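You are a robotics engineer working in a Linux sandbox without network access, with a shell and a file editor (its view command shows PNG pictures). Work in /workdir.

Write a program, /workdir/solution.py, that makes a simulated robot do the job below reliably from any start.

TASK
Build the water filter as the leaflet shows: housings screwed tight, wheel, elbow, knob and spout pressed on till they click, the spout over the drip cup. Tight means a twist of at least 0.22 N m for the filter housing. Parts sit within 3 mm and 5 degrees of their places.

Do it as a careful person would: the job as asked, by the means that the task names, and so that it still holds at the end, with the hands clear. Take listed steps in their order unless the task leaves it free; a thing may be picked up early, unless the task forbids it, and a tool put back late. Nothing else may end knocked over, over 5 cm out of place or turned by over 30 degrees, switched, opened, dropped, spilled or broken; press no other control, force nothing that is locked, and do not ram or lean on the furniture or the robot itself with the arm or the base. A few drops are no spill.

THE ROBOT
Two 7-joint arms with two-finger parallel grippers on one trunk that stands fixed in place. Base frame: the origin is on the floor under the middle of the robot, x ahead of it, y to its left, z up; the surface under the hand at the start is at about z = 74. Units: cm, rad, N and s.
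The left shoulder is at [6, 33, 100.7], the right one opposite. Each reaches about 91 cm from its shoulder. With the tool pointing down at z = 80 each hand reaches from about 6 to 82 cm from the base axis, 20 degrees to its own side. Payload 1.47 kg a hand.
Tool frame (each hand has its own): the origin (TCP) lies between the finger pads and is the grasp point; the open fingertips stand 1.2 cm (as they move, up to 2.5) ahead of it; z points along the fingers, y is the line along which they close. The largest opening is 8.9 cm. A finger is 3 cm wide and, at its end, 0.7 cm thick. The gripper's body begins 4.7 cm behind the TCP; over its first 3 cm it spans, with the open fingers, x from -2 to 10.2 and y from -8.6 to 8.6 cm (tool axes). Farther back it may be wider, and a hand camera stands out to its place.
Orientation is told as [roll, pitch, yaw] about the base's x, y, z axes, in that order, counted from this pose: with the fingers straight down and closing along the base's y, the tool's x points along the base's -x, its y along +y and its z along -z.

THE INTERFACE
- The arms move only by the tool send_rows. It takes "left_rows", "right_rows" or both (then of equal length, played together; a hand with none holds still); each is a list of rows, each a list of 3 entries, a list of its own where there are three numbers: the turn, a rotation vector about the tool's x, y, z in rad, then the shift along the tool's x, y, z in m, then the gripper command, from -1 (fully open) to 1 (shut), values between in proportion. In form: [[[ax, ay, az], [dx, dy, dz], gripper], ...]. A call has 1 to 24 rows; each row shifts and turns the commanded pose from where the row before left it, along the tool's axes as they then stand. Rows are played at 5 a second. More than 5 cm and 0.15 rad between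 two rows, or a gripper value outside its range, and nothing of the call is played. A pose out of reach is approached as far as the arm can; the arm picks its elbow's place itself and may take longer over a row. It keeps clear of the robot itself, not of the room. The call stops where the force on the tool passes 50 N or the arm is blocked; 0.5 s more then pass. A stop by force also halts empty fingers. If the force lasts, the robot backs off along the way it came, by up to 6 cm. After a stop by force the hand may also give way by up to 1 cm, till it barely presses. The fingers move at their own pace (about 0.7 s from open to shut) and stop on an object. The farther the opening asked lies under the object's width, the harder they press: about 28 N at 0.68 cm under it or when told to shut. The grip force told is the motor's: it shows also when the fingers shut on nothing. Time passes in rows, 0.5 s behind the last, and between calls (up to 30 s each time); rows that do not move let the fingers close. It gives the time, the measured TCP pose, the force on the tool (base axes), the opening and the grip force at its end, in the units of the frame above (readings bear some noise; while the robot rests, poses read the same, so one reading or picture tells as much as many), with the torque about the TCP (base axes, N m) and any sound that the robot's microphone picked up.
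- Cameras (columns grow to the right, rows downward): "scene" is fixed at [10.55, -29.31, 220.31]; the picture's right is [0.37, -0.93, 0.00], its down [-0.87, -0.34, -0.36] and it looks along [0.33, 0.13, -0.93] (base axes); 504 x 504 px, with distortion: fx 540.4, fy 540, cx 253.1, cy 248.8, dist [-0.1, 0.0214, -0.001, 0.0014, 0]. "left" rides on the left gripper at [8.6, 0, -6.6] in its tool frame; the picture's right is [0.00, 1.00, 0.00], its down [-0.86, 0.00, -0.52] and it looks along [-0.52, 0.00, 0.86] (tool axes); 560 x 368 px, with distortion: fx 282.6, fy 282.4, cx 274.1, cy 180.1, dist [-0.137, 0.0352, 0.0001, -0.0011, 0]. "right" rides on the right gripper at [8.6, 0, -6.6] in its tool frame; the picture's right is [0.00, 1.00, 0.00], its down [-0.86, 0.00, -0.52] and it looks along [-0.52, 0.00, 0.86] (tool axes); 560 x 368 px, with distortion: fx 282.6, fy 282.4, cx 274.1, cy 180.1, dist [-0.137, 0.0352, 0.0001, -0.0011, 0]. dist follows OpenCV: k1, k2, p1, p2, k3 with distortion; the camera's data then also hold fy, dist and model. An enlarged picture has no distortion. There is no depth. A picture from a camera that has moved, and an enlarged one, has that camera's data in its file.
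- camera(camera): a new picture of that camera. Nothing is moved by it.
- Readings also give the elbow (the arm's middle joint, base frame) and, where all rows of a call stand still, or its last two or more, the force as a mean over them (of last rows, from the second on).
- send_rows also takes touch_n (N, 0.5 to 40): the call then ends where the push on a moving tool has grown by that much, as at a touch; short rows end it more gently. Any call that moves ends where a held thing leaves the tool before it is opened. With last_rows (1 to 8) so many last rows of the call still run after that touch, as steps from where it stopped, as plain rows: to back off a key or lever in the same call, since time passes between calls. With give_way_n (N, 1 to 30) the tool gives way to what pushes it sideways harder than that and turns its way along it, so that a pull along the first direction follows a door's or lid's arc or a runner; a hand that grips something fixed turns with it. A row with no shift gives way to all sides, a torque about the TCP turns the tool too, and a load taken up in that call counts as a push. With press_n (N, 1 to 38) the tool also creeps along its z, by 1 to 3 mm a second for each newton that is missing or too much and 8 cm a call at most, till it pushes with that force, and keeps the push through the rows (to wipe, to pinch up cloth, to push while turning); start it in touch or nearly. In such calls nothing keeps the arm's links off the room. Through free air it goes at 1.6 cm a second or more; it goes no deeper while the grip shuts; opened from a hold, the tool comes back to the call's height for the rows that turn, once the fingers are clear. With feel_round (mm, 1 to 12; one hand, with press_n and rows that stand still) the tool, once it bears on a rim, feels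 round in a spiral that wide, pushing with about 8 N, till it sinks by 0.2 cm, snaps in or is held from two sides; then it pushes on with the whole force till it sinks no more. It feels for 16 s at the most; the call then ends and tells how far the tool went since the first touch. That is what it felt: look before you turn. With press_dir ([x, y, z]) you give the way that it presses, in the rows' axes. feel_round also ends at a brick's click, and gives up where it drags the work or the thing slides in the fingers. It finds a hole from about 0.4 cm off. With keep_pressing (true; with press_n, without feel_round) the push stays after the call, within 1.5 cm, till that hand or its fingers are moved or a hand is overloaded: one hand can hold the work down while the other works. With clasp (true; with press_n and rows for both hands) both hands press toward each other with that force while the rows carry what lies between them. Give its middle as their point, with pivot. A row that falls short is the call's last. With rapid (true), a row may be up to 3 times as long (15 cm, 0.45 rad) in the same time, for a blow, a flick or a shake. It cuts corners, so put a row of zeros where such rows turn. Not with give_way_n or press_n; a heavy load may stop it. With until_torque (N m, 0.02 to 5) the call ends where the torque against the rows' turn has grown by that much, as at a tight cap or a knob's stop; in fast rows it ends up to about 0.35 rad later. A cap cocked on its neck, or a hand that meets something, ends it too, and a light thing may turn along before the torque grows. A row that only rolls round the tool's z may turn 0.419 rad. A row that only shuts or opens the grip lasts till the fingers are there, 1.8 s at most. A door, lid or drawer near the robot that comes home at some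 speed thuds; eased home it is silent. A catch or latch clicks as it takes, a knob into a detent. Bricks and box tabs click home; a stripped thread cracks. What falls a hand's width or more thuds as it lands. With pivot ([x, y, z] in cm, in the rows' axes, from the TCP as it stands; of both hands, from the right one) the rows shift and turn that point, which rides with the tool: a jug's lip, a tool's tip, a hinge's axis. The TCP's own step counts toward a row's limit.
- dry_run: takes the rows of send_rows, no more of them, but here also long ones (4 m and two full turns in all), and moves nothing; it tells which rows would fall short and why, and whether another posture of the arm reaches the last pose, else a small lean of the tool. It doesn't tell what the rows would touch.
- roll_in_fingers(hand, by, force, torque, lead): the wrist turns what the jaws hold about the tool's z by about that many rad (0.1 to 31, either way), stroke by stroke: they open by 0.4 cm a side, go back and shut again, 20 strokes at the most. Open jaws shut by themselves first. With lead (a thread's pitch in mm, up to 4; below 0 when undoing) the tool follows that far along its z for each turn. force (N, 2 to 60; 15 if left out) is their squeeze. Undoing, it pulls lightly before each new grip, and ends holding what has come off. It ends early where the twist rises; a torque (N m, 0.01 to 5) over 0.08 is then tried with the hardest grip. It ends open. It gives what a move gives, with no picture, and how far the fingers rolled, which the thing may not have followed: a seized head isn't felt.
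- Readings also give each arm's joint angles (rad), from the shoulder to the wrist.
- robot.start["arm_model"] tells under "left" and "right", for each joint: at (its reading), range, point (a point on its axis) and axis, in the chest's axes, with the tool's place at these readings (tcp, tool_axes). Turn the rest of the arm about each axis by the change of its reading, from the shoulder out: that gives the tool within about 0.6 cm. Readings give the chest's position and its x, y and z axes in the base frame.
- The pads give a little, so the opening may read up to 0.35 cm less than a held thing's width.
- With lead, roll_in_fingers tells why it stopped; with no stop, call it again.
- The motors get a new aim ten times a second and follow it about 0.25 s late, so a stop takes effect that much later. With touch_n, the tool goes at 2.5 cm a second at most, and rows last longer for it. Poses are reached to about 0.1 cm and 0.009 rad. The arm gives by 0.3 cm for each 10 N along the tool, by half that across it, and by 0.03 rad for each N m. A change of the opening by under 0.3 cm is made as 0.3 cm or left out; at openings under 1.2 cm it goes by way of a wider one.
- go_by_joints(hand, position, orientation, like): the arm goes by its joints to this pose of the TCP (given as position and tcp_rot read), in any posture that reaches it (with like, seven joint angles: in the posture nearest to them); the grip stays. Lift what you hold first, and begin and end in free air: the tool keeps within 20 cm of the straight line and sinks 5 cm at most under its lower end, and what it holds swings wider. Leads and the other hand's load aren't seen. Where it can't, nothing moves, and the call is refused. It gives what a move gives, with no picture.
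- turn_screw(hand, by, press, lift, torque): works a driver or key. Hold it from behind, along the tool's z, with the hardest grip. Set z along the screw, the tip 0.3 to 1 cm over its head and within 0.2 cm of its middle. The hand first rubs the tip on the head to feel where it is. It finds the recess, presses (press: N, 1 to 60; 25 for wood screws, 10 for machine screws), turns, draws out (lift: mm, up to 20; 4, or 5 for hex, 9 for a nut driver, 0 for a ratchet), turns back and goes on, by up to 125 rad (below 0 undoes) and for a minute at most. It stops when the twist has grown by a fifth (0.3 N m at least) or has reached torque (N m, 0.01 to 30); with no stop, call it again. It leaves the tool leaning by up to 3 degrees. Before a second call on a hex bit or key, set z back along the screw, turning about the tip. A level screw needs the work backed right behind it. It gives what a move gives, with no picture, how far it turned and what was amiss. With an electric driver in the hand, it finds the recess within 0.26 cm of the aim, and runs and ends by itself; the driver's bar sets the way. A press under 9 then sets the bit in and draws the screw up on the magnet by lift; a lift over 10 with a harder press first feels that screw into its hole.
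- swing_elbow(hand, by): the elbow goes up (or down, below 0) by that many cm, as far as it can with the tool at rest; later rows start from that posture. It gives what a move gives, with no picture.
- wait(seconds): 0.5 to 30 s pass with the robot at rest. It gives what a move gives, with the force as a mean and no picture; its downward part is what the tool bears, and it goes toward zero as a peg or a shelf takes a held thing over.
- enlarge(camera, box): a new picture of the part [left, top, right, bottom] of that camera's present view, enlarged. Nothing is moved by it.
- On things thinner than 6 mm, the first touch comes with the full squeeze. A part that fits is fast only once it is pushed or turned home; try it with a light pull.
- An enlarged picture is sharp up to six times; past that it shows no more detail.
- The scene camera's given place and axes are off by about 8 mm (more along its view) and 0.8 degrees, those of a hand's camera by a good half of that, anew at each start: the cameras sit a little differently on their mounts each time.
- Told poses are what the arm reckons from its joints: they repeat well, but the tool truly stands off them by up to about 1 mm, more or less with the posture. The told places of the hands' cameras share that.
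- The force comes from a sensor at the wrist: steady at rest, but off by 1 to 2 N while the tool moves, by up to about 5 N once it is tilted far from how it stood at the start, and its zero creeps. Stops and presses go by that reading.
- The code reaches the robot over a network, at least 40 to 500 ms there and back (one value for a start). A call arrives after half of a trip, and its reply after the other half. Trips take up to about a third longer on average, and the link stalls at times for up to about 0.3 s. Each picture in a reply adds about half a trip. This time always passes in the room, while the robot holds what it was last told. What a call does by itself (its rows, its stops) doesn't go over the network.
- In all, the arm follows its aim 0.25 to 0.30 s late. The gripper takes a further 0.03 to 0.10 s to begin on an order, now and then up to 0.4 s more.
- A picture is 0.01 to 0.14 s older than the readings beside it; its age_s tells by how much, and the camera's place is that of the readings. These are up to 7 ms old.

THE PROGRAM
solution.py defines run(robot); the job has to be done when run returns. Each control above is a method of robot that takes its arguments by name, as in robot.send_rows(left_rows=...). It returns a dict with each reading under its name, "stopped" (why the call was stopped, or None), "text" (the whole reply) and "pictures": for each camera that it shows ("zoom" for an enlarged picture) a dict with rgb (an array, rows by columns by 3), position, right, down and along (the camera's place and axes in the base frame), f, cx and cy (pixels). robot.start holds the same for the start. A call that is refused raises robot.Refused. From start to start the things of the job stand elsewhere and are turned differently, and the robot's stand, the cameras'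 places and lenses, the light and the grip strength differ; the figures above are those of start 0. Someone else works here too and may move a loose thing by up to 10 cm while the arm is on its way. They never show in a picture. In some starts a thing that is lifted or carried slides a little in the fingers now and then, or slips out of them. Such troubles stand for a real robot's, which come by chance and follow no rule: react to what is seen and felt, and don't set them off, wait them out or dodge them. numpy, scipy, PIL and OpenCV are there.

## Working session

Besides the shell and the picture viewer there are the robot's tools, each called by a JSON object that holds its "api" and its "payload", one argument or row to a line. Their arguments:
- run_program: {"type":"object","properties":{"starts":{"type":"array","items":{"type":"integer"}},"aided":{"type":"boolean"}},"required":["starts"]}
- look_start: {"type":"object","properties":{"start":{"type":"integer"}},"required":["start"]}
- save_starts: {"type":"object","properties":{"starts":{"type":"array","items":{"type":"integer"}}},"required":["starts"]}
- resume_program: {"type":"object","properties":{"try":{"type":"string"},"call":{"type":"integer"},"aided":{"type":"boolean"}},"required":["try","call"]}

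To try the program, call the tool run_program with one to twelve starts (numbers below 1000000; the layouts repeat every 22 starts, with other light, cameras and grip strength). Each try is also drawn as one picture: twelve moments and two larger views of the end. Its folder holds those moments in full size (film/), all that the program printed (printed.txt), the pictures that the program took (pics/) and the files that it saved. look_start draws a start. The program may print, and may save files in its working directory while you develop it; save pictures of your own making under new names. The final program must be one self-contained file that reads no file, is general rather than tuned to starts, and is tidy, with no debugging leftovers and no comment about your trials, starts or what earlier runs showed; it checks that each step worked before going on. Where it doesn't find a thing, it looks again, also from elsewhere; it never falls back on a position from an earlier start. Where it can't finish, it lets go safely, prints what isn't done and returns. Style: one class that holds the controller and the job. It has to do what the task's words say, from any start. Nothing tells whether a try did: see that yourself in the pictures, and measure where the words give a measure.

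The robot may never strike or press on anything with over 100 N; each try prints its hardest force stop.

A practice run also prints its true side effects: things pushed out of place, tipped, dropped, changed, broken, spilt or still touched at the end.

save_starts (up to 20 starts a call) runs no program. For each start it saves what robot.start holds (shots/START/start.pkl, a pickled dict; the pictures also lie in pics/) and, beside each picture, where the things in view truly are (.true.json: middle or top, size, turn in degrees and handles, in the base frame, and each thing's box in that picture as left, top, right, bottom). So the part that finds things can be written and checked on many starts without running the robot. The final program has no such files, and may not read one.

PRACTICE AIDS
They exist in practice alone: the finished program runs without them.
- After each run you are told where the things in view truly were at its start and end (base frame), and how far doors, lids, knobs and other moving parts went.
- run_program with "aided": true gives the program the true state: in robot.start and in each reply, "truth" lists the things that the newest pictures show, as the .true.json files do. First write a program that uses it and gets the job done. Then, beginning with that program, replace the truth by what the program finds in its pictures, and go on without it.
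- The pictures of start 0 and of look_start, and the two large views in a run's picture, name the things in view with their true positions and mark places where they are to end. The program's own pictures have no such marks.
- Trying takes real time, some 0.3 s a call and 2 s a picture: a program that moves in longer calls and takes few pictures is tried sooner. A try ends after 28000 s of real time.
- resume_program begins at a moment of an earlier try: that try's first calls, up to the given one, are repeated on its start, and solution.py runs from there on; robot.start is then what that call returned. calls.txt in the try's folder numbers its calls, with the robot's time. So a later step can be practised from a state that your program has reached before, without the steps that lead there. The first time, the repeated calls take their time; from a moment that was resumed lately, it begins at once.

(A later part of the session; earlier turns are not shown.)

```bash
cd /workdir && sed -n 283,308p src/c_vision.py; cat src/f_finding.py
```

```text
    for view in views:
        _, pixels, normals = visible_edges(view, kind.shape, frame, 0.3)
        eye, points = carry(inverse(frame), camera_in(view)[:3, 3]), kind.shape.skin[:200 + len(kind.shape.skin) // 50]
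        shown = np.flatnonzero(~hidden(kind.shape, points, eye) & unblocked(view, carry(frame, points)))
        if len(pixels) > 8 and len(shown) > 5:
            likeness = colours_at(view, pixels_of(view, carry(frame, points[shown])))[0]
            likeness = likeness[np.arange(len(shown)), kind.shape.tints[shown]]
            scores.append([likeness.mean() / 255, edge_match(view, pixels, normals).mean()])
            weights.append(len(pixels) / np.linalg.norm(eye))
    colour, edges = np.average(scores, 0, weights) if scores else (0, 0)
    return min(colour / 0.35, 1) * edges


def best_views(views, frame, kind, count=3):
    """The views that show most of a thing, from nearest and from unlike sides."""
    points = carry(frame, kind.shape.skin[:30])
    sights = np.array([view.told[:3, 3] for view in views]) - points[0]
    worth = np.array([unblocked(view, points).mean() ** 2 for view in views]) / np.linalg.norm(sights, axis=1)
    chosen = []
    while len(chosen) < count and worth.max() > 0:
        chosen.append(views[worth.argmax()])
        worth *= (np.linalg.norm(unit(sights) - unit(sights[worth.argmax()]), axis=1) / 0.6).clip(0, 1) ** 0.7
    return chosen


def square(size):

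    def among_others(self, views, thing=None):
        """The views, told what may hide this thing in them."""
        for view in views:
            view.blockers = [(other.kind.shape, other.frame) for other in self.others(thing)]
        return views

    def views_of(self, point, distance, count=2, hands=HANDS):
        views = []
        for _ in range(count):
            views.append(self.look_at(point, distance, hands, views))
        return views

    def look_round(self, earlier=()):
        """Views that cover the table, unlike the earlier ones."""
        views = []
        for hand, spots in (("right", ((46, -30), (82, -32), (80, -30), (56, -4))),
                            ("left", ((56, 4), (80, 30), (82, 32), (46, 28)))):
            for spot in spots:
                near = [view for view in views[-1:] if spot[0] > 70] + list(earlier[len(views):len(views) + 1])
                views.append(self.look_at(np.array([*spot, TABLE]), 42, [hand], near))
        for _ in range(3):
            unseen = (np.abs(MAP - [64, -6]) < [34, 52]).all(-1)
            for view in views:
                pixels, steepness = from_above(view, 0)
                unseen &= (sample(view.clear, pixels) == 0) | (steepness < 0.55)
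            unseen = cv2.GaussianBlur(np.float32(unseen), (0, 0), 4 / MAP_CELL)
            if unseen.max() > 0.2:
                spot = MAP[np.unravel_index(unseen.argmax(), MAP_SIZE)].clip((40, -44), (88, 40))
                views.append(self.look_at(np.array([*spot, TABLE]), 40, earlier=views))
        return views

    def loose(self, kind=None):
        """The known parts that are not built in; all, or those of a kind."""
        return [thing for thing in self.things if thing.kind is (kind or thing.kind) and thing.kind.grasps]

    def open_seats(self):
        return [seat for seat in SEATS if not among(seat, self.filled)]

    def set_filled(self, seats):
        self.filled, self.base.kind = seats, built(seats)

    def lacking(self, kind):
        return sum(seat.kind is kind for seat in self.open_seats()) - len(self.loose(kind))

    def in_doubt(self):
        return any(self.lacking(seat.kind) for seat in SEATS) or any(thing.score < SURE for thing in self.loose())

    def accept(self, found):
        """Adds the best of these finds, as far as parts are lacking."""
        for thing in sorted(found, key=lambda thing: -thing.score):
            if self.lacking(thing.kind) and not overlaps(thing, self.loose()):
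                self.things.append(thing)

    def search(self, views, within=True):
        """Adds those of the lacking parts that the views show for sure, and returns all likely finds."""
        likely = []
        for group in SEARCH_ORDER:
            wanted = [kind for kind in group if self.lacking(kind)]
            maps_at = colour_maps(views, self.things, self.room) if wanted else None
            for kind in wanted:
                taken = footprints([thing for thing in self.things if thing.kind is not STAND], 0.4)
                allowed = (self.room == 0) & (MAP[..., 0] > 28) & within & (~taken | (kind is SPOUT))
                found = find(self.among_others(views), maps_at, kind, self.lacking(kind), allowed)
                self.note("found", kind.name, *['(%.1f %.1f %.1f) up %.1f s %.2f' % (*t.frame[:3, 3], t.frame[2, 2], t.score) for t in found[:4]])
                self.accept(thing for thing in found if thing.score > SURE)
                likely += found
        return likely

    def confirm(self):
        """Has a closer look at the parts that were not seen for sure."""
        doubtful = [thing for thing in self.loose() if thing.score < SURE]
        looks = [(self.views_of(middle_of(thing), 26), footprints([thing], 4)) for thing in doubtful]
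        self.things = self.others(*doubtful)
        self.accept([thing for views, within in looks for thing in self.search(views, within)])

    def find_base(self, views):
        """Finds the base in the views; where they do not show it, more are added from elsewhere."""
        kind = built(self.filled)
        self.things = self.others(self.base)
        for _ in range(3):
            found = find(self.among_others(views), colour_maps(views, [], self.room), kind, 1, self.room == 0)
            if found:
                self.base = found[0]
                self.things.append(self.base)
                return
            views += self.look_round(views)
        raise Failure("the base is not to be seen")

    def calibrate(self, views, distance):
        """Adds two views of the base for each hand, and fits the base and the cameras' places on the hands to all."""
        middle = carry(self.base.frame, STAGES[1] + 4 * Z)
        for hand in sorted(HANDS, key=lambda hand: hand != self.hand):
            views += self.views_of(middle, distance, 2, [hand])
        for reach in (0.8, 0.3, 0.15):
            self.base.frame = fit_edges(self.among_others(views, self.base), BASE.shape, self.base.frame,
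                                        freedoms_of([X, Y], [Z * 0.03]), reach, 0.4, list(self.lenses.values()))[0]
        self.note("lenses", *[lens.error * [1, 1, 1, 20, 20, 20] for lens in self.lenses.values()])

    def survey(self):
        """Finds the room, the kit and the true places of the cameras on the hands."""
        views = self.look_round()
        self.room = room_of(bare_table(views)[0])
        self.find_base(views)
        self.ground = TABLE + on_floor(np.maximum(self.room, 14))
        self.calibrate(views, 27)
        self.things += next_kit(self.among_others(views), self.room)
        self.accept(self.search(views))
        self.ground = ground_of(views, self.things, self.room)
        self.calibrate(views, 17)
        self.confirm()
        if self.in_doubt():
            views += self.look_round(views)
            self.review(views)
        for spout in self.loose(SPOUT):
            guess = shifted(spout.frame, Z * (TABLE - spout.frame[2, 3]))
            self.things.append(thing_at(STAND, settled(self.among_others(views), STAND, [guess], 0.5)[0]))
        self.ground = ground_of(views, self.things, self.room)

    def refit(self, thing, views, reach=0.4, loosely=False):
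        """Fits a thing's place to new views, loosely its height and tilt too; tells if they allow that it is there."""
        shape, size = thing.kind.shape, thing.kind.shape.half.max()
        views = [view for view in self.among_others(views, thing) if len(visible_edges(view, shape, thing.frame, 0.3)[0]) > 8 + 2 * size]
        if not views:
            return True
        turns = [] if is_round(thing.kind, thing.frame) else [Z * reach / size / 3]
        freedoms = freedoms_of([reach * X, reach * Y], turns)
        if loosely:
            freedoms = freedoms_of([0.1 * X, 0.1 * Y, reach * Z], [0.03 * X, 0.03 * Y, *turns])
        frame = fit_edges(views, shape, thing.frame, freedoms, reach, min(size ** 0.5 / 10, 0.25))[0]
        score = agreement(views, thing.kind, frame)
        self.note("refit", thing.kind.name, (frame - thing.frame)[:3, 3], round(score, 2))
        is_there = score > max(LIKELY, thing.score / 2)
        thing.frame, thing.score = (frame, max(score, thing.score)) if is_there else (thing.frame, 0.0)
        return is_there

    def expect(self, thing, view, **options):
        if not self.refit(thing, [view], **options):
            raise Failure(f"the {thing.kind.name} is not where it should be", thing)

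    def check_placed(self, thing, frame):
        """Looks how a part sits that the hand has just left at this pose on the base."""
        view, on_base = self.picture(self.hand), inverse(self.base.frame) @ frame
        thing.frame, thing.flat, thing.score = frame, False, SURE
        self.expect(self.base, view, reach=0.2)
        thing.frame = self.base.frame @ on_base
        if thing.kind is RING:
            views = self.among_others([view, self.look_at(frame[:3, 3], 22, [self.hand], [view])], thing)
            hanging = thing.frame @ turns_of(6) @ pose(0.6 * Z, turn(0.25 * X))
            thing.frame, thing.score = best_fit(views, RING, [thing.frame, *hanging])
            if thing.score < SURE:
                raise Failure("the sealing ring is not where it should be", thing)
        else:
            self.expect(thing, view, loosely=True)
        self.note("PLACED", thing.kind.name, (inverse(self.base.frame) @ thing.frame)[:3, 3], "tilt", np.degrees(angle_between(thing.frame[:3, 2], Z)).round(1),
                  "yaw", np.degrees(heading((inverse(self.base.frame) @ thing.frame)[:, 0])).round(1), round(thing.score, 2))

    def shows_in_seat(self, seat, views):
        """How well the views bear out a part in this seat; None where they cannot tell."""
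        frame = self.base.frame @ seat.frame
        for view in views:
            view.blockers = [(BASE.shape, self.base.frame), *((thing.kind.shape, thing.frame) for thing in self.loose()),
                             *((other.kind.shape, self.base.frame @ other.frame) for other in self.filled if other is not seat)]
        showing = [view for view in views if unblocked(view, carry(frame, seat.kind.shape.skin[:60])).mean() > 0.4]
        if showing:
            frame = fit_edges(showing, seat.kind.shape, frame, freedoms_of(0.1 * np.eye(3)), 0.2)[0]
            return agreement(showing, seat.kind, frame)
        return None

    def check_seats(self, views):
        """Counts a seat as open again where its part has gone, and notes lacking parts that have landed in their seats."""
        kept = []
        for seat in self.filled[::-1]:
            is_covered = any(np.linalg.norm((other.frame - seat.frame)[:2, 3]) < 1 for other in kept)
            score = None if is_covered else self.shows_in_seat(seat, views)
            if score is not None: self.note("SEATS", seat.kind.name, round(score, 2))
            if score is None or score > 0.22:
                kept.insert(0, seat)
        self.set_filled(kept)
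        for seat in self.open_seats():
            score = self.lacking(seat.kind) and self.shows_in_seat(seat, views)
            if score and score > SURE:
                frame = self.base.frame @ seat.frame
                self.accept([thing_at(seat.kind, *best_fit(views, seat.kind, [frame, shifted(frame, 0.6 * Z)]), flat=False)])

    def search_fallen(self, views, point):
        """Adds the lacking parts that lie round the point, in whatever way."""
        for seat in self.open_seats():
            if self.lacking(seat.kind):
                heights = relief_of(np.full_like(self.ground, TABLE), self.things)[..., 0]
                thing = find_fallen(self.among_others(views), seat.kind, heights, point, 14)
                self.note("FALLEN", thing.kind.name, middle_of(thing), "tilt", np.degrees(angle_between(thing.frame[:3, 2], Z)).round(), round(thing.score, 2))
                if thing.score > SURE:
                    self.accept([laid_flat(thing)])

    def review(self, views, point=None):
        """Checks what is known against the views, and searches anew for all parts in doubt."""
        for thing in [self.base, *self.loose()]:
            points = carry(thing.frame, thing.kind.shape.skin[:30])
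            showing = [view for view in self.among_others(views, thing) if unblocked(view, points).mean() > 0.6]
            if showing:
                self.refit(thing, best_views(showing, thing.frame, thing.kind), loosely=not thing.flat)
            if self.base.score == 0:
                self.find_base(views)
        doubtful = [thing for thing in self.loose() if thing.score < SURE]
        self.things = self.others(*doubtful)
        if point is not None:
            self.search_fallen(views, point)
        self.check_seats(views)
        self.accept(self.search(views) + [thing for thing in doubtful if thing.score > 0])
        self.confirm()

    def look_again(self, point, suspect):
        """Brings what is known up to date: round the point, then on the whole table and along the base."""
        views = self.views_of(point * (1, 1, 0) + Z * (TABLE + 3), 31, 3)
        if suspect is not self.base:
            self.things = self.others(suspect)
        self.review(views, point)
        if self.in_doubt():
            self.review(self.look_round(views))
        for along in (-10, 10):
            if self.in_doubt():
                point = carry(self.base.frame, (along, 0, 3))
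                self.review(self.views_of(point, 31, 4), point)

    def note(self, *words):
        pass
```

```bash
cd /workdir && cat src/g_handling.py
```

```text
    # ------------------------------------------------------------ handling

    def holding(self):
        """Whether the fingers still stand on the load."""
        return abs(self.gap(self.hand) - self.load.grasp.width) < 0.45

    def load_frame(self):
        return self.tool(self.hand) @ self.load.in_hand

    def refit_load(self, view):
        """Fits the load's pose in the fingers to a new view."""
        load, (x, y, z) = self.load, view.tool[:3, :3].T
        self.among_others([view], load)
        fits = []
        for play in (1, 6):
            freedoms = freedoms_of([0.3 * x, 0.03 * y, 0.06 * play * Z], [0.015 * play * y, 0.01 * play * x, 0.01 * play * z])
            frame = fit_edges([view], load.kind.shape, load.frame, freedoms, 0.2 + 0.1 * play, 0.12)[0]
            fits.append((agreement([view], load.kind, frame), frame))
            self.note("load", (frame - load.frame)[:3, 3] @ view.tool[:3, :3], turn_vector(frame[:3, :3] @ load.frame[:3, :3].T) @ view.tool[:3, :3], round(fits[-1][0], 2))
        score, frame = fits[int(fits[1][0] > fits[0][0] + 0.04)]
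        if not self.holding():
            raise Failure(f"the {load.kind.name} left the fingers")
        load.frame, load.in_hand = frame, inverse(view.tool) @ frame

    def roomy_opening(self, thing, tool, width, plays):
        """The widest of these openings for which the fingers have room beside a thing."""
        relief, openings = self.relief(thing), np.minimum(width + np.array(plays), WIDEST).round(1)
        costs = [crowding(relief, carry(tool, hand_points(opening)), (BLOCKED, 1, 0, 0)) for opening in openings]
        costs = np.array(costs) - 0.5 * np.array(plays)
        return openings[costs.argmin() if costs.min() < BLOCKED / 2 else -1]

    def take(self, move):
        """Grips a thing where a last look from above it shows it to be."""
        thing, hand, grasp = move.thing, move.hand, move.grasp
        self.note("TAKE", thing.kind.name, hand, "cost", round(move.cost, 1), "lean", round(np.degrees(grasp.lean)), "w", grasp.width, thing.frame[:3, 3])
        thing.frame, tool = move.frame, move.frame @ grasp.tool
        self.set_opening(hand, self.roomy_opening(thing, tool, grasp.width, (2.4, 2.0, 1.6, 1.3, 1.0)))
        self.travel(hand, move.joints, raised(tool, HOVER))
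        self.expect(thing, self.picture(hand))
        self.glide(hand, raised(thing.frame @ grasp.tool, 3.5), touch_n=12)
        if self.state["stopped"] or self.glide(hand, thing.frame @ grasp.tool, 0.6, touch_n=6):
            raise Failure(f"the fingers met something on their way to the {thing.kind.name}", thing)
        self.set_opening(hand, 0)
        thing.hand, thing.grasp, thing.in_hand, self.load = hand, grasp, inverse(self.tool(hand)) @ thing.frame, thing
        thing.in_hand[1, 3] = inverse(grasp.tool)[1, 3]
        if not self.holding():
            raise Failure(f"the fingers did not close on the {thing.kind.name}")

    def wipe(self, thing, move, shift, sink=0.0):
        """Sets the shut fingertips on a thing, draws them along with a light push, and then presses on by sink."""
        hand, tool, seen_at = move.hand, move.frame @ move.grasp.tool, middle_of(thing)
        self.set_opening(hand, 4)
        self.travel(hand, move.joints)
        self.expect(thing, self.picture(hand))
        tool = shifted(tool, middle_of(thing) - seen_at)
        self.set_opening(hand, 0)
        self.glide(hand, shifted(tool, 1.5 * Z), touch_n=8)
        self.glide(hand, shifted(tool, -0.7 * Z), 0.15, touch_n=2)
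        self.glide(hand, shifted(self.tool(hand), shift), 0.25, press_n=3, press_dir=(-Z @ tool[:3, :3]).tolist())
        if sink:
            self.glide(hand, shifted(self.tool(hand), -sink * Z), 0.2, touch_n=5)
            self.note("height of ring", (self.tool(hand) - tool)[:3, 3])
        self.glide(hand, shifted(self.tool(hand), HOVER * Z), touch_n=8)
        self.set_opening(hand, 5)

    def lift(self, rise):
        if self.glide(self.hand, shifted(self.tool(self.hand), Z * rise), 1.5, touch_n=15) or not self.holding():
            raise Failure(f"the {self.load.kind.name} did not come up")

    def bring_over(self, goals, rise):
        """Carries the load to above the handiest of the goals, which it returns."""
        load = self.load
        grasp = SimpleNamespace(tool=inverse(load.in_hand), width=load.grasp.width)
        costs, ends, joints = reach_for(self.arms[load.hand], self.relief(), shifted(goals, 0.25 * Z), [grasp], (0, 0.7), rise)
        if costs[0] >= BLOCKED:
            raise Failure(f"the {load.kind.name} cannot be brought to its place")
        self.travel(load.hand, joints[0])
        return goals[ends[0]]

    def move_load(self, frame, step=2.5, **options):
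        return self.glide(self.hand, frame @ inverse(self.load.in_hand), step, **options)

    def lower(self, goal, beyond, force=5):
        """Lowers the load to the goal and on, till it touches; tells how far above the goal it is then."""
        self.move_load(shifted(goal, -Z * beyond), 0.2, touch_n=force)
        if not self.holding():
            raise Failure(f"the {self.load.kind.name} left the fingers")
        self.note("height", (self.load_frame() - goal)[:3, 3])
        return (self.load_frame() - goal)[2, 3]

    def let_go(self):
        load, tool = self.load, self.tool(self.hand)
        load.frame, self.load = self.load_frame(), None
        plays = (0.5,) if load.kind is RING else (2.4, 1.6, 1.0, 0.7)
        self.set_opening(self.hand, self.roomy_opening(load, tool, load.grasp.width, plays))
        if self.glide(self.hand, raised(tool, HOVER), 1.5, touch_n=6):
            raise Failure(f"the fingers caught on the {load.kind.name}", load)

    def set_down(self, goals, depth=0.0):
        """Puts the load down at one of the goals, away from the base."""
        load = self.load
        goal = self.bring_over(goals, depth + 3)
        self.refit_load(self.picture(self.hand))
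        self.move_load(shifted(goal, Z * (depth + 0.8)), touch_n=8)
        if self.state["stopped"] or self.lower(goal, 0.8) > 0.6:
            raise Failure(f"something is in the way of the {load.kind.name}")
        self.let_go()
        load.frame, load.flat, load.score = goal, True, SURE
        self.expect(load, self.picture(self.hand))

    def insert(self, seat):
        """Lowers the load into its seat, aiming by what the hand's camera shows of both."""
        goal = self.bring_over(goals_at(self.base, seat), seat.depth + 2.5)
        on_base = inverse(self.base.frame) @ goal
        for _ in range(3):
            for _ in range(2):
                view = self.picture(self.hand)
                self.expect(self.base, view, reach=0.3)
                self.refit_load(view)
                goal = self.base.frame @ on_base
                self.note("off", (goal - self.load.frame)[:3, 3])
                self.move_load(shifted(goal, Z * (seat.depth + 0.4)), 1.0, touch_n=8)
            height = self.lower(goal, 0.0 if seat.kind is RING else 0.6)
            if height > 0.3 + 0.2 * seat.clicks and seat.kind is not RING:
                down = -Z @ self.tool(self.hand)[:3, :3]
                self.send(self.hand, [STILL] * 3, press_n=8, feel_round=3, press_dir=down.tolist())
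                height = (self.load_frame() - goal)[2, 3]
                self.note("height", height)
            if height < 0.5 + 0.2 * seat.clicks:
                return goal
            self.lift(seat.depth + 1.5 - height)
        raise Failure(f"the {seat.kind.name} does not go into its place")

    def press_ring_down(self, ring, seat):
        """Wipes a ring's high side off the collar that it hangs on."""
        frame = self.base.frame @ seat.frame
        out = unit(-ring.frame[:3, 2] * (1, 1, 0))
        move = best_move(self.arms, thing_at(STRIP, pose(frame[:3, 3] + 2.6 * out + 2 * Z, axes_along(Z, out))), self.relief(ring))
        if move is None:
            raise Failure("no hand can press the sealing ring down")
        self.wipe(ring, move, 0.6 * out, 1.6)
        self.check_placed(ring, frame)

    def press_home(self, seat):
        """Pushes the load on, harder and harder, till it clicks."""
        down = (-Z @ self.tool(self.hand)[:3, :3]).tolist()
        for force in (16, 22, 28, 36):
            if not among(seat, self.fast):
                self.send(self.hand, [STILL] * 5, press_n=force, press_dir=down)
        if not among(seat, self.fast):
            raise Failure(f"the {seat.kind.name} did not click")

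    def screw_tight(self, housing, seat):
        move = best_move(self.arms, housing, self.relief(housing), most_lean=0.01)
        if move is None:
            raise Failure("the housing cannot be gripped from above")
        self.take(move)
        for _ in range(3):
            if self.call("roll_in_fingers", hand=self.hand, by=31, torque=TIGHT, lead=1.8):
                break
        if "torque asked" in (self.state["stopped"] or ""):
            self.fast.append(seat)
        self.let_go()
        self.check_placed(housing, self.base.frame @ seat.frame)
```

```bash
cd /workdir && cat src/h_job.py; cat dev/dbg.py dev/dry.py dev/dry.sh dev/ed.py mk.sh dev/x0.py
```

```text
    # ------------------------------------------------------------ the job

    def move_to_seat(self, thing, seat, relief):
        """The best move of a thing to its seat, or of a lying elbow to its perch; or None."""
        if thing.kind is ELBOW and not is_upright(thing.frame):
            seat = self.perch
        move = best_move(self.arms, thing, relief, shifted(goals_at(self.base, seat), 0.25 * Z), relief, seat.depth + 2.5)
        return move and SimpleNamespace(**vars(move), seat=seat)

    def choose_perch(self):
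        """The ways to stand the elbow in the bar's empty socket, so that it can be gripped anew from above."""
        inlet, perch = last_seat(ELBOW), seat(ELBOW, STAGES[1], 14.15, 1.27)
        relief, frames = self.relief_before(inlet, []), perch.frame @ turns_of(24)
        moves = [self.move_to_seat(thing_at(ELBOW, self.base.frame @ frame), inlet, relief) for frame in frames]
        costs = np.array([move.cost if move else BLOCKED for move in moves])
        perch.frames = frames[costs < costs.min() + 2]
        return perch

    def relief_before(self, seat, things):
        """The relief with these things, and the filter as it will stand when the seat's turn comes."""
        before = SEATS[:[other is seat for other in SEATS].index(True)]
        return relief_of(self.ground, [thing_at(built(before), self.base.frame), *things])

    def shift_aside(self, thing, seat):
        """Moves a thing to a free spot, best one from where a hand can take it to its seat. Tells if it could."""
        relief, later = self.relief(thing), self.relief_before(seat, self.others(thing, self.base))
        if best_move(self.arms, thing, relief) is None:
            return False
        options = []
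        for rest in thing.kind.rests:
            for rank, goals in enumerate(free_places(later, thing.kind, rest, 6)):
                if options and min(cost for cost, _, _ in options) < 4 + 0.5 * rank:
                    break
                for some in [goals] if is_round(thing.kind, rest) else [goals[first::6] for first in range(min(len(goals), 6))]:
                    move = best_move(self.arms, thing, relief, shifted(some, 0.25 * Z), relief, 3)
                    if move:
                        onward = self.move_to_seat(thing_at(thing.kind, shifted(move.goal, -0.25 * Z)), seat, later)
                        options.append((move.cost + 0.5 * rank + (onward.cost if onward else 30), move, some))
        if not options:
            return False
        cost, move, goals = min(options, key=lambda option: option[0])
        self.note("STAGE", thing.kind.name, round(cost, 1), move.goal[:3, 3])
        self.take(move)
        self.lift(HOVER)
        self.set_down(goals if is_round(thing.kind, move.goal) else shifted(move.goal[None], -0.25 * Z))
        return True

    def swing_spout_clear(self, spout, blocked):
        """Sets the spout in its stand so that the blocked thing can be reached. Tells if it could."""
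        stands = [thing for thing in self.things if thing.kind is STAND]
        relief, options = self.relief(spout), []
        for stand, hole, turned in product(stands, (0, -15.2), turns_of(24)):
            goal = stand.frame @ pose((0, hole, 0.9)) @ turned
            points = carry(goal, SPOUT.shape.skin[SPOUT.shape.skin[:, 2] > 2.5])
            if crowding(relief, points, (0, 0, 1, 0)):
                continue
            there = thing_at(SPOUT, goal)
            pick = best_move(self.arms, blocked, relief_of(self.ground, [*self.others(spout, blocked), there]))
            move = pick and best_move(self.arms, spout, relief, shifted(goal[None], 0.25 * Z), relief, 4.5)
            if move:
                to_base = distance_to(BASE.shape, carry(inverse(self.base.frame), points) * (1, 1, 0)).min()
                options.append((pick.cost + move.cost + 0.5 * max(8 - to_base, 0), move, goal))
        if not options:
            return False
        cost, move, goal = min(options, key=lambda option: option[0])
        self.note("PARK", round(cost, 1), goal[:3, 3])
        self.take(move)
        self.lift(HOVER)
        self.set_down(goal[None], 1.5)
        return True

    def clear_way_to(self, blocked):
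        """Moves away a part that keeps the hands from the blocked one. Tells if it could."""
        def distance(other):
            return distance_to(other.kind.shape, carry(inverse(other.frame), [middle_of(blocked)]))[0]

        near = sorted((other for other in self.loose() if other is not blocked and distance(other) < 30), key=distance)
        if best_move(self.arms, blocked, self.relief(blocked)):
            return False
        for count, other in enumerate(near):
            if best_move(self.arms, blocked, self.relief(blocked, *near[:count + 1])):
                if other.kind is SPOUT:
                    return self.swing_spout_clear(other, blocked)
                return self.shift_aside(other, last_seat(other.kind)) or self.clear_way_to(other)
        return False

    def draw_clear(self, thing):
        """Draws a thing out of a tight spot with the fingertips on top of it. Tells if it could."""
        relief, points, options = self.relief(thing), carry(thing.frame, thing.kind.shape.skin), []
        for way, distance in product(turns_of(12)[:, :3, 0], (2.5, 4.5)):
            shift = way * distance
            if any(crowding(relief, points + share * shift + 0.3 * Z, (1, 0, 0, 0)) for share in (0.5, 1)):
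                continue
            both_ends = np.maximum(relief, np.roll(relief, -np.round(shift[:2] / FLOOR_CELL).astype(int), (0, 1)))
            move = best_move(self.arms, spot_on(thing), both_ends)
            pick = move and best_move(self.arms, thing_at(thing.kind, shifted(thing.frame, shift)), relief)
            if pick:
                options.append((move.cost + pick.cost + distance / 2, move, shift))
        if options:
            cost, move, shift = min(options, key=lambda option: option[0])
            self.note("DRAW", thing.kind.name, round(cost, 1), shift)
            self.wipe(thing, move, shift)
            thing.frame = shifted(thing.frame, shift)
            self.look_again(middle_of(thing), thing)
        return bool(options)

    def bring_in_reach(self, thing, seat):
        if not (self.clear_way_to(thing) or self.shift_aside(thing, seat)
                or self.clear_way_to(spot_on(thing)) or self.draw_clear(thing)):
            raise Failure(f"no hand can get at the {thing.kind.name}")

    def fetch_early(self):
        """Moves the parts out that the growing filter would shut in."""
        for thing in self.loose():
            seat = last_seat(thing.kind)
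            fixed = self.others(self.base, *self.loose())
            now = best_move(self.arms, thing, relief_of(self.ground, [self.base, *fixed]))
            later = best_move(self.arms, thing, self.relief_before(seat, fixed))
            if now and (later is None or later.cost > now.cost + 4):
                self.bring_in_reach(thing, seat)
                return False
        return True

    def misfit(self, thing, seat):
        """How far a part shows from its seat, in units of what a picture can tell."""
        local, middle = inverse(self.base.frame @ seat.frame) @ thing.frame, thing.kind.middle
        yaw = np.abs(np.angle(np.exp(1j * heading(local[:, 0]) * thing.kind.symmetry))) / thing.kind.symmetry
        return max(np.linalg.norm(carry(local, middle) - middle) / 0.55, angle_between(local[:3, 2], Z) / 0.14,
                   yaw / 0.1 * (thing.kind.symmetry <= 2))

    def put_in(self, move):
        thing, seat = move.thing, move.seat
        self.take(move)
        self.fast = [other for other in self.fast if other is not seat]
        self.lift(HOVER)
        goal = self.insert(seat)
        if seat.clicks:
            self.press_home(seat)
        self.let_go()
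        self.check_placed(thing, goal if thing.kind is HOUSING else shifted(goal, -Z * seat.drop))

    def fetch(self, candidates, seat):
        """Puts one of the candidates into the seat, or else makes that easier."""
        move = cheapest(self.move_to_seat(thing, seat, self.relief(thing)) for thing in candidates)
        if move:
            self.put_in(move)
        elif not self.clear_way_to(thing_at(seat.kind, shifted(goals_at(self.base, seat)[0], 0.25 * Z))):
            pick = cheapest(best_move(self.arms, thing, self.relief(thing)) for thing in candidates)
            self.bring_in_reach(pick.thing if pick else candidates[0], seat)

    def advance(self):
        """Takes one step toward filling the first open seat; tells if it is filled."""
        seat = self.open_seats()[0]
        if not self.loose(seat.kind):
            raise Failure(f"a {seat.kind.name} is missing")
        thing = min(self.loose(seat.kind), key=lambda thing: self.misfit(thing, seat))
        misfit = self.misfit(thing, seat)
        if misfit < 1 and (among(seat, self.fast) or not seat.clicks and seat.kind is not HOUSING):
            self.things = self.others(thing)
            self.set_filled([*self.filled, seat])
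            self.note("SEATED", seat.kind.name)
            return True
        offset = np.linalg.norm((middle_of(thing) - carry(self.base.frame, seat.frame[:3, 3]))[:2])
        if misfit < 2 and seat.kind is HOUSING:
            self.screw_tight(thing, seat)
        elif offset < 0.6 and misfit < 3.5 and seat.kind is RING:
            self.press_ring_down(thing, seat)
        else:
            self.fetch([thing] if misfit < 6 else self.loose(seat.kind), seat)
        return False

    def free_hand(self):
        """Puts down what the working hand holds and takes it clear."""
        load, hand = self.load, self.hand
        if load is not None and self.holding():
            self.glide(hand, shifted(self.tool(hand), Z * 4), 1.5, touch_n=15)
            relief = self.relief()
            try:
                self.set_down(np.vstack([goals for rest in load.kind.rests for goals in free_places(relief, load.kind, rest, 4)]))
            except Failure:
                if self.load is not None:
                    self.glide(hand, shifted(self.tool(hand), Z * (TABLE - self.tool(hand)[2, 3])), 0.5, touch_n=5)
                    self.let_go()
            return
        if load is not None:
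            self.things, self.load = self.others(load), None
            self.set_opening(hand, max(self.gap(hand), load.grasp.width) + 0.8)
        self.glide(hand, raised(self.tool(hand), HOVER), 1.5, touch_n=15)

    def inspect(self):
        """Looks the filter over from three sides."""
        self.review(self.views_of(carry(self.base.frame, (0, -2, 8)), 32, 3))
        return True

    def persist(self, step):
        """Repeats a step till it tells that it is done, and sets right what went wrong on the way."""
        failure, point = None, None
        for _ in range(12):
            try:
                if point is not None:
                    self.free_hand()
                    self.look_again(point, failure.suspect)
                    point = None
                if step():
                    return
            except Failure as trouble:
                print(f"Trying again: {trouble}.")
                self.note("FAILURE", trouble)
                failure, point = trouble, self.tool(self.hand)[:3, 3]
        raise failure or Failure("a part cannot be brought to its place")

    def build(self):
        self.survey()
        self.perch = self.choose_perch()
        self.note("SURVEYED")
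        self.persist(self.fetch_early)
        self.fill_seats()

    def fill_seats(self):
        for _ in range(2 * len(SEATS)):
            if self.open_seats():
                self.persist(self.advance)
                if not self.open_seats():
                    self.persist(self.inspect)

    def withdraw(self):
        """Lets go of all and folds both arms back, as far as that can be."""
        with suppress(Failure):
            if self.load is not None:
                self.free_hand()
        for hand in sorted(HANDS, key=lambda hand: hand != self.hand):
            with suppress(Failure):
                self.follow(hand, parked(self.joints(hand)), None)

    def work(self):
        try:
            self.build()
        except Failure as failure:
            print(f"Giving up: {failure}.")
        self.withdraw()
        if self.open_seats():
            print("Not in place:", ", ".join(seat.kind.name for seat in self.open_seats()) + ".")
        else:
            print("The water filter is built.")


def run(robot):
    FilterBuilder(robot).work()


MAXFAIL = 7
_print = print
def print(*a, **k):
    if 'file' in k or not a[0].startswith('Trying'): _print(*a, **k)
import pickle, time, sys, json, traceback
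np.set_printoptions(precision=2, suppress=True, linewidth=200)
class Dbg(FilterBuilder):
    def __init__(s, robot):
        s.out = open('out.txt', 'w', buffering=1); s.pics = []; s.n = 0; s.truth = []; s.t0 = time.time()
        s.resumed = robot.start['t'] > 1
        if s.resumed:
            old = pickle.load(open('/workdir/shots/0/start.pkl', 'rb'))
            class R:
                start = old
            super().__init__(R); s.robot, s.state = robot, robot.start
        else: super().__init__(robot)
        if s.resumed: s.restore()
        s.keep(robot.start)
    def checkpoint(s, tag):
        import os, copy
        os.makedirs('/workdir/ck', exist_ok=True)
        d = {k: v for k, v in vars(s).items() if k not in ('robot', 'state', 'out', 'pics', 't0', 'resumed', 'fails')}
        class P(pickle.Pickler):
            def persistent_id(p, o):
                for k, v in globals().items():
                    if k.isupper() and v is o and isinstance(o, SimpleNamespace): return k
                if o is s.base.kind: return 'None'
                for i, v in enumerate(SEATS):
                    if v is o: return 'SEATS[%d]' % i
        import gzip
        with gzip.open('/workdir/ck/%s.gz' % s.key(), 'wb', 1) as f: P(f).dump(d)
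        s.note('CHECKPOINT', tag, 'call', s.n, 't', s.state['t'], '/workdir/ck/%s.gz' % s.key())
    def key(s): return '_'.join('%.0f' % v for v in (*s.state['left_position'], *s.state['right_position'])) + '_%.0f' % s.state['t']
    def restore(s):
        import gzip, glob
        class U(pickle.Unpickler):
            def persistent_load(p, k): return eval(k)
        here = np.array(s.key().split('_'), float)
        f = min(glob.glob('/workdir/ck/*.gz'), key=lambda f: np.abs(np.array(f[12:-3].split('_'), float) - here).sum())
        vars(s).update(U(gzip.open(f)).load()); s.base.kind = built(s.filled); s.note('restored', f, s.key())
    def true_local(s, name, near):
        if not s.truth: return
        b = [t for t in s.truth if 'filter base' in t['name']][-1]
        B = yawed((*b['centre'][:2], TABLE), np.radians(b['yaw'])) @ pose((0, 3.55, 0))
        for t in s.last_truth:
            if t['name'].endswith(name) and np.linalg.norm((carry(inverse(B), t['centre']) - near)[:2]) < 6: s.note('TRUE', carry(inverse(B), t['centre']), 'z', np.array(t['foot_top_z']) - 74, 'tilt', t['tilt'], 'yaw', (t['yaw'] - b['yaw']) % 360)
    def keep(s, r):
        if r.get('truth'): s.last_truth = r['truth']
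        for t in r.get('truth') or []:
            s.truth = [o for o in s.truth if not (o['name'] == t['name'] and np.linalg.norm(np.subtract(o['centre'], t['centre'])) < 1)] + [t]
    def note(s, *w):
        print('   ', *w, file=s.out)
        if w[0] == 'FALLEN': s.note('TRUE', *[(t['centre'], t['tilt']) for t in s.truth if w[1] in t['name']][-3:])
        if w[0] == 'PLACED': s.true_local(w[1], w[2])
        if w[0] in ('SEATED', 'SURVEYED'): s.send('right', [STILL]); s.checkpoint(w[-1])
        if w[0] == 'FAILURE':
            s.fails = getattr(s, 'fails', 0) + 1
            if s.fails > MAXFAIL: raise SystemError('enough')
    def call(s, control, **k):
        s.state.pop('truth', None)
        try: super().call(control, **k); r = s.state
        except Refusal as e:
            print('REFUSED', control, e, file=s.out); raise
        s.n += 1; s.keep(r)
        h = k.get('hand') or k.get('camera') or ('left' if 'left_rows' in k else 'right')
        if control in ('camera', 'enlarge'):
            p = r['pictures'][h if control == 'camera' else 'zoom']
            q = dict(p); q['rgb'] = cv2.imencode('.png', p['rgb'])[1]
            s.pics.append(dict(n=s.n, cam=h, pic=q, tool=s.tool(h) if h != 'scene' else None, gap=s.gap(h) if h != 'scene' else None, truth=r.get('truth'),
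                               lens=dict(vars(s.lenses[h])) if h != 'scene' else None, things=[(t.kind.name, t.frame.copy()) for t in s.things] + [(q.kind.name, s.base.frame @ q.frame) for q in s.filled]))
            print(s.n, 'pic', len(s.pics) - 1, h, file=s.out)
        else:
            o = {a: b for a, b in k.items() if not a.endswith('rows') and a not in ('hand', 'position', 'orientation', 'like', 'press_dir')}
            extra = [l for l in r['text'].split('\n') if l and not l.startswith(('t:', 'left_', 'right_', 'chest', 'truth', 'stops so far')) and 'joints allow' not in l]
            print(s.n, control[:4], h[0], o or '', 'p', np.array(r[h + '_position']), 'F', np.array(r[h + '_wrist_force']).round(1), 'M', np.array(r[h + '_moment']), 'g', r[h + '_finger_gap'], r[h + '_grip_force'], ' '.join(extra).replace('the force on the tool changed by as much as was asked','TOUCH').split('; the commanded pose')[0][:500], *[l for l in extra if l.startswith('heard')], file=s.out)
        return r['stopped']
    def build(s):
        if not s.resumed: return super().build()
        if not s.filled: s.persist(s.fetch_early)
        s.fill_seats()
    def look_again(s, point, suspect):
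        super().look_again(point, suspect)
        for seat in SEATS:
            if s.lacking(seat.kind) and seat is last_seat(seat.kind): s.note('LACKING', seat.kind.name, [(t['centre'], t['tilt']) for t in s.truth if seat.kind.name in t['name']][-2:])
    def save(s):
        s.note('real %.0f s, cpu %.0f s, sim %.0f s' % (time.time() - s.t0, time.process_time(), s.state['t']))
        pickle.dump(dict(pics=s.pics, truth=s.truth), open('log.pkl', 'wb'))
def run(robot):
    s = Dbg(robot)
    try: main(s)
    except SystemError: s.note('ENOUGH')
    except Exception: traceback.print_exc(file=s.out); _print(traceback.format_exc()[-300:])
    finally: s.save()
def main(s): s.work()
from off import *
def world(n,cls=FilterBuilder):
    class R: start=pickle.load(open('/workdir/shots/0/start.pkl','rb'))
    s=cls(R);d=pickle.load(open('/workdir/w/%d.pkl'%n,'rb'));s.ground,s.room=d['ground'],d['room']
    s.things=[thing_at([k for k in KINDS+[STAND,NEXT_KIT] if k.name==a][0],f,sc) for a,f,sc in d['things']];s.base=s.things[0];s.log=[]
    return s
class Dry(FilterBuilder):
    def take(s,m):
        s.m=m;s.load=m.thing;m.thing.frame=m.frame;s.log.append('%s%s%.0f/%.0f'%(m.thing.kind.name.split()[-1][:4],m.hand[0].upper(),m.cost,np.degrees(m.grasp.lean)))
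    def look_again(s,*a):pass
    def inspect(s):return True
    def wipe(s,t,m,sh):s.log.append('DRAG%s'%sh[:2].round(1))
    def lift(s,r):pass
    def set_down(s,goals,depth=0):
        s.load.frame=goals[np.abs(goals-s.m.goal).sum((1,2)).argmin()];s.log[-1]+='>(%.0f,%.0f)'%tuple(s.load.frame[:2,3]);s.load=None
    def put_in(s,move):
        seat=move.seat
        s.take(move);s.load.frame=shifted(move.goal,-Z*(.25+seat.drop));s.fast+=[seat]*seat.clicks;s.load=None
        if move.cost<6 and seat.kind is not ELBOW and move.grasp.lean<.6:s.log.pop()
    def screw_tight(s,h,q):
        s.fast.append(q)
        assert best_move(s.arms,h,s.relief(h),most_lean=.01)
    def picture(s,h):pass
    def refit(s,*a):return True
    def persist(s,step,*a):
        for i in range(10):
            if step(*a):return
        raise Failure('loop')
    def survey(s):pass
if __name__=='__main__':
  for n in eval(sys.argv[1]):
    s=world(n,Dry);t=time.time()
    try:s.build()
    except Failure as e:s.log.append('FAIL %s'%e);show(s,'/workdir/v/f%d.png'%n)
    print(n,'%.0fs'%(time.time()-t),*s.log,flush=True)
export OMP_NUM_THREADS=1; cd /workdir/dev; (timeout 570 python dry.py "${1:-range(22,32)}" > /tmp/w1 2>&1 & timeout 570 python dry.py "${2:-range(32,42)}" > /tmp/w2 2>&1; wait); cat /tmp/w1 /tmp/w2
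import os
os.chdir('/workdir/src')
A,B,C,D,E,F,G,H=sorted(f for f in os.listdir('.') if f.endswith('.py'))
def rep(f,a,b,n=1):
    t=open(f).read();assert t.count(a)==n,(f,a,t.count(a));open(f,'w').write(t.replace(a,b))
def span(f,a,b,new):
    t=open(f).read();assert t.count(a)==1,(f,a,t.count(a));i=t.index(a);j=t.index(b,i) if b else len(t);open(f,'w').write(t[:i]+new+t[j:])
cat src/[a-h]_*.py dev/dbg.py $1 > solution.py; python -m py_compile solution.py
```

```bash
cd /workdir && ls; ls runs | tail -30; ls w; cat dev/off.py dev/x4.py dev/t1.py dev/b.sh dev/o.sh dev/pv.py dev/cr.py
```

```text
__pycache__
ck
dev
lst.py
mk.sh
mk0.sh
pics
runs
shots
solution.py
src
src_old
start0
v
w
023_start23
024_start23
025_start26
025_start31
026_start23
027_start23
028_start25
028_start30
029_start25
029_start30
030_start22
030_start23
030_start24
030_start26
030_start27
030_start30
031_start22
031_start23
031_start24
031_start25
031_start26
031_start27
031_start28
031_start29
032_start30
032_start31
032_start32
032_start33
032_start34
032_start35
22.pkl
23.pkl
24.pkl
25.pkl
26.pkl
27.pkl
28.pkl
29.pkl
30.pkl
31.pkl
32.pkl
33.pkl
34.pkl
35.pkl
36.pkl
37.pkl
38.pkl
39.pkl
40.pkl
41.pkl
import sys,os,glob,gzip,pickle
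sys.path.insert(0,'/workdir/dev')
from lib import *
for f in ('e_robot','f_finding','g_handling','h_job'): pass
exec(compile(''.join(open(f).read() for f in sorted(glob.glob('/workdir/src/[e-h]_*.py'))),'cls','exec'))
def restore(run,tag=-1):
    d=glob.glob('/workdir/runs/'+run+'*')[-1];ls=[l for l in open(d+'/out.txt') if 'CHECKPOINT' in l]
    l=ls[tag] if isinstance(tag,int) else [l for l in ls if tag in l][-1]
    t=float(l.split(' t ')[1].split()[0]);fs=[f for f in glob.glob('/workdir/ck/*.gz') if abs(float(f[:-3].split('_')[-1])-t)<.51]
    f=l.split()[-1] if l.split()[-1].endswith('.gz') else max(fs,key=os.path.getmtime)
    class U(pickle.Unpickler):
        def persistent_load(p,k): return eval(k)
    class R: start=pickle.load(open('/workdir/shots/0/start.pkl','rb'))
    s=FilterBuilder(R);vars(s).update(U(gzip.open(f)).load());s.base.kind=built(s.filled);s.note=print
    return s
def show(s,out='/workdir/v/a.png'):
    r=s.relief()[200:540,100:640,0][::-1,::-1]-74
    cv2.imwrite(out,cv2.resize(cv2.applyColorMap(np.uint8(np.sqrt(r.clip(0,25))*51),cv2.COLORMAP_TURBO),None,fx=1.6,fy=1.6,interpolation=0))
def main(s):
    s.survey(); rng = np.random.default_rng(int(s.base.frame[0, 3] * 1000)); events = []
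    kinds = [CAP, CUP, GRID, COLLAR, KNOB, WHEEL, BAR, CAP, CARBON, RING, CAP, ELBOW, SPOUT]
    done = []
    for kind in kinds:
        try:
            move = cheapest(best_move(s.arms, t, s.relief(t)) for t in s.loose(kind))
            if not move: continue
            thing = move.thing
            s.take(move); s.lift(7)
            spots = free_places(s.relief(), CUP, np.eye(4), 4)
            spots = [q[0][:3, 3] for q in spots if s.arms[s.hand].side * q[0][1, 3] > -15] or [middle_of(thing)]
            p = spots[0] * (1, 1, 0) + Z * (TABLE + rng.uniform(13, 17))
            tools = np.array([pose(p, turn(turn(Z * rng.uniform(0, 7)) @ X * rng.uniform(1.4, 2.0)) @ turn(Z * rng.uniform(0, 7)) @ s.tool(s.hand)[:3, :3]) for _ in range(150)])
            tools = tools[np.abs(tools[:, 2, 1]) < .5]
            r = s.relief(); j, c = postures_for(s.arms[s.hand], r, tools)
            c = c + crowding(r, spread(tools, hand_points(6.0)), (0, 0, BLOCKED, 5), 1.5)
            if c.min() < BLOCKED: s.travel(s.hand, j[c.argmin()])
            p = middle_of(thing_at(kind, s.load_frame()))
            s.set_opening(s.hand, min(s.gap(s.hand) + 3, 8.8)); s.things = s.others(thing); s.load = None
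            s.glide(s.hand, shifted(s.tool(s.hand), 5 * Z))
            first = len(s.pics); s.views_of(p * (1, 1, 0) + Z * (TABLE + 3), 31, 3)
            name = kind.name.split()[-1] if not among(kind, (CARBON, SPOUT)) else 'carbon' if kind is CARBON else 'filter spout'
            known = [middle_of(t) for t in s.loose(kind)] + [d for n, d in done if n == name]
            ts = [t for e in s.pics[first:] for t in e['truth'] or [] if name in t['name'] and all(np.linalg.norm(np.subtract(t['centre'], k)[:2]) > 1.5 for k in known)]
            s.note('DROP', kind.name, p, first, ts[-1:] and (ts[-1]['centre'], ts[-1]['tilt']))
            events.append(dict(kind=kind.name, p=p, first=first, truth=ts[-1:], ground=None))
            if ts:
                c = np.array(ts[-1]['centre']); done.append((name, c))
                g = thing_at(globals()['kind']('blob', grey=[tube(0, 5, 3.2 if not among(kind, (BAR, SPOUT)) else 10)]), pose((*c[:2], TABLE)))
                s.ground = np.maximum(s.ground, relief_of(s.ground * 0, [g])[..., 0])
        except Failure as e:
            s.note('failed', e)
            try: s.free_hand()
            except Failure: pass
    pickle.dump(events, open('events.pkl', 'wb'))
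from off import *
def world(e,skip):
    ths=[]
    for n,f in e['things']:
        k=STAND if 'stand' in n else NEXT_KIT if 'next' in n else kind_named(n)
        ths.append(thing_at(k,f))
    return ths
def trial(L,first,kind,p,truth,skip=None):
    vs=[getview(x) for x in L[first:first+3]];ths=[t for t in world(L[first],None) if not(t.kind is kind and skip is not None and np.linalg.norm((middle_of(t)-skip)[:2])<1)]
    for v in vs:v.blockers=[(t.kind.shape,t.frame) for t in ths]
    H=relief_of(np.full(FLOOR_SIZE,TABLE,np.float32),ths)[...,0]
    f=find_fallen(vs,kind,H,p+(4,4,0),14.)
    g=best_fit(vs,kind,[f.frame@pose(Z*(2*kind.middle[2]+r),turn(Y*np.pi)) for r in (-.7,0,.7)])
    print(kind.name.split()[-1],'true',truth[1],'got %.0f'%np.degrees(angle_between(f.frame[:3,2],Z)),'d %.1f'%np.linalg.norm((middle_of(f)-truth[0])[:2]),'s %.2f sup %.0f | flip %.2f lead %.0f'%(f.score,f.flat,g[1],lead_of(vs,kind,f.frame,g[0])),flush=True)
for n in eval(sys.argv[1]):
    L=loadrun('032_start%d'%n)['pics']
    for e in pickle.load(open('/workdir/runs/032_start%d/events.pkl'%n,'rb')):
        if e['truth'] and e['kind'] not in('carbon cartridge','sealing ring'):
            t=e['truth'][0];c=np.array(t['centre'])
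            if np.linalg.norm((c-e['p'])[:2])<13: trial(L,e['first'],kind_named(e['kind']),c,(c,t['tilt']))
if '30' in sys.argv[1]:
    trial(loadrun('031_start29')['pics'],87,KNOB,np.array([58.4,-20.9,76]),((58.4,-20.9,76),0))
    trial(loadrun('031_start22')['pics'],59,CAP,np.array([79.9,-41.2,76]),((79.9,-41.2,76),0),np.array([86.9,-40.4,0]))
grep -e PLACED -e TRUE -e FALLEN -e ENOUGH -e LACKING -e SEATS -e ROUTE -e DRAW -e TAKE -e FAIL -e STAGE -e PARK -e height -e REFUSED -e Error -e real -e heard -e 'left the tool' /workdir/runs/$1*/out.txt | sed "s|.workdir.ck.*||" | sed 's/  */ /g;s/\[ /[/g' | cut -c1-${2:-200}
grep -v -e route -e 'go_b.*[0-9] *$' -e 'z \[1.2' -e '^[0-9]* send . .* g [0-9.]* [0-9.]* *$' -e '^[0-9]* pic' -e '    found' -e SEATED /workdir/runs/$1*/out.txt | sed "s|.workdir.ck.*||" | sed 's/  */ /g;s/\[ /[/g' | cut -c1-${2:-220}
from lib import *
d=sorted(glob.glob('/workdir/runs/'+sys.argv[1]+'*'))[-1];L=pickle.load(open(d+'/log.pkl','rb'))['pics']
idx=eval(sys.argv[2]);cols=int(sys.argv[3]) if len(sys.argv)>3 else 3;mode=sys.argv[4] if len(sys.argv)>4 else ''
ims=[]
for i in idx:
    e=L[i]
    if e['tool'] is None or 'dist' not in e['pic'] or 'r' in mode: im=cv2.imdecode(e['pic']['rgb'],1)
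    else:
        v=getview(e);items=[(STAND.shape if 'stand' in n else NEXT_KIT.shape if 'next' in n else kind_named(n).shape,f) for n,f in e['things']];v.blockers=items;im=draw(v,items,.25)
    if 'c' in mode: im=cv2.resize(im[90:350,135:415],None,fx=2,fy=2,interpolation=cv2.INTER_CUBIC)
    ims.append(im)
mont(ims,cols,'/workdir/v/a.png',labels=[i%len(L) for i in idx])
from lib import *
# python cr.py run "[idx]" name cols [scale]: crops round the known thing of that name (or a point)
L=loadrun(sys.argv[1])['pics'];ims=[];idx=eval(sys.argv[2]);sc=float(sys.argv[5]) if len(sys.argv)>5 else 2.5
for i in idx:
    e=L[i];v=getview(e)
    if sys.argv[3][0]=='(':p=np.array(eval(sys.argv[3]),float)
    else:
        fs=[f for n,f in e['things'] if sys.argv[3] in n];p=carry(fs[0],kind_named([n for n,f in e['things'] if sys.argv[3] in n][0]).middle)
    u=pixels_of(v,p[None])[0].clip(0,600);w=int(250/sc)
    ims.append(cv2.resize(cv2.getRectSubPix(v.raw,(w,w),tuple(map(float,u))),(250,250),interpolation=cv2.INTER_CUBIC))
mont(ims,int(sys.argv[4]),'/workdir/v/a.png',labels=idx)
```

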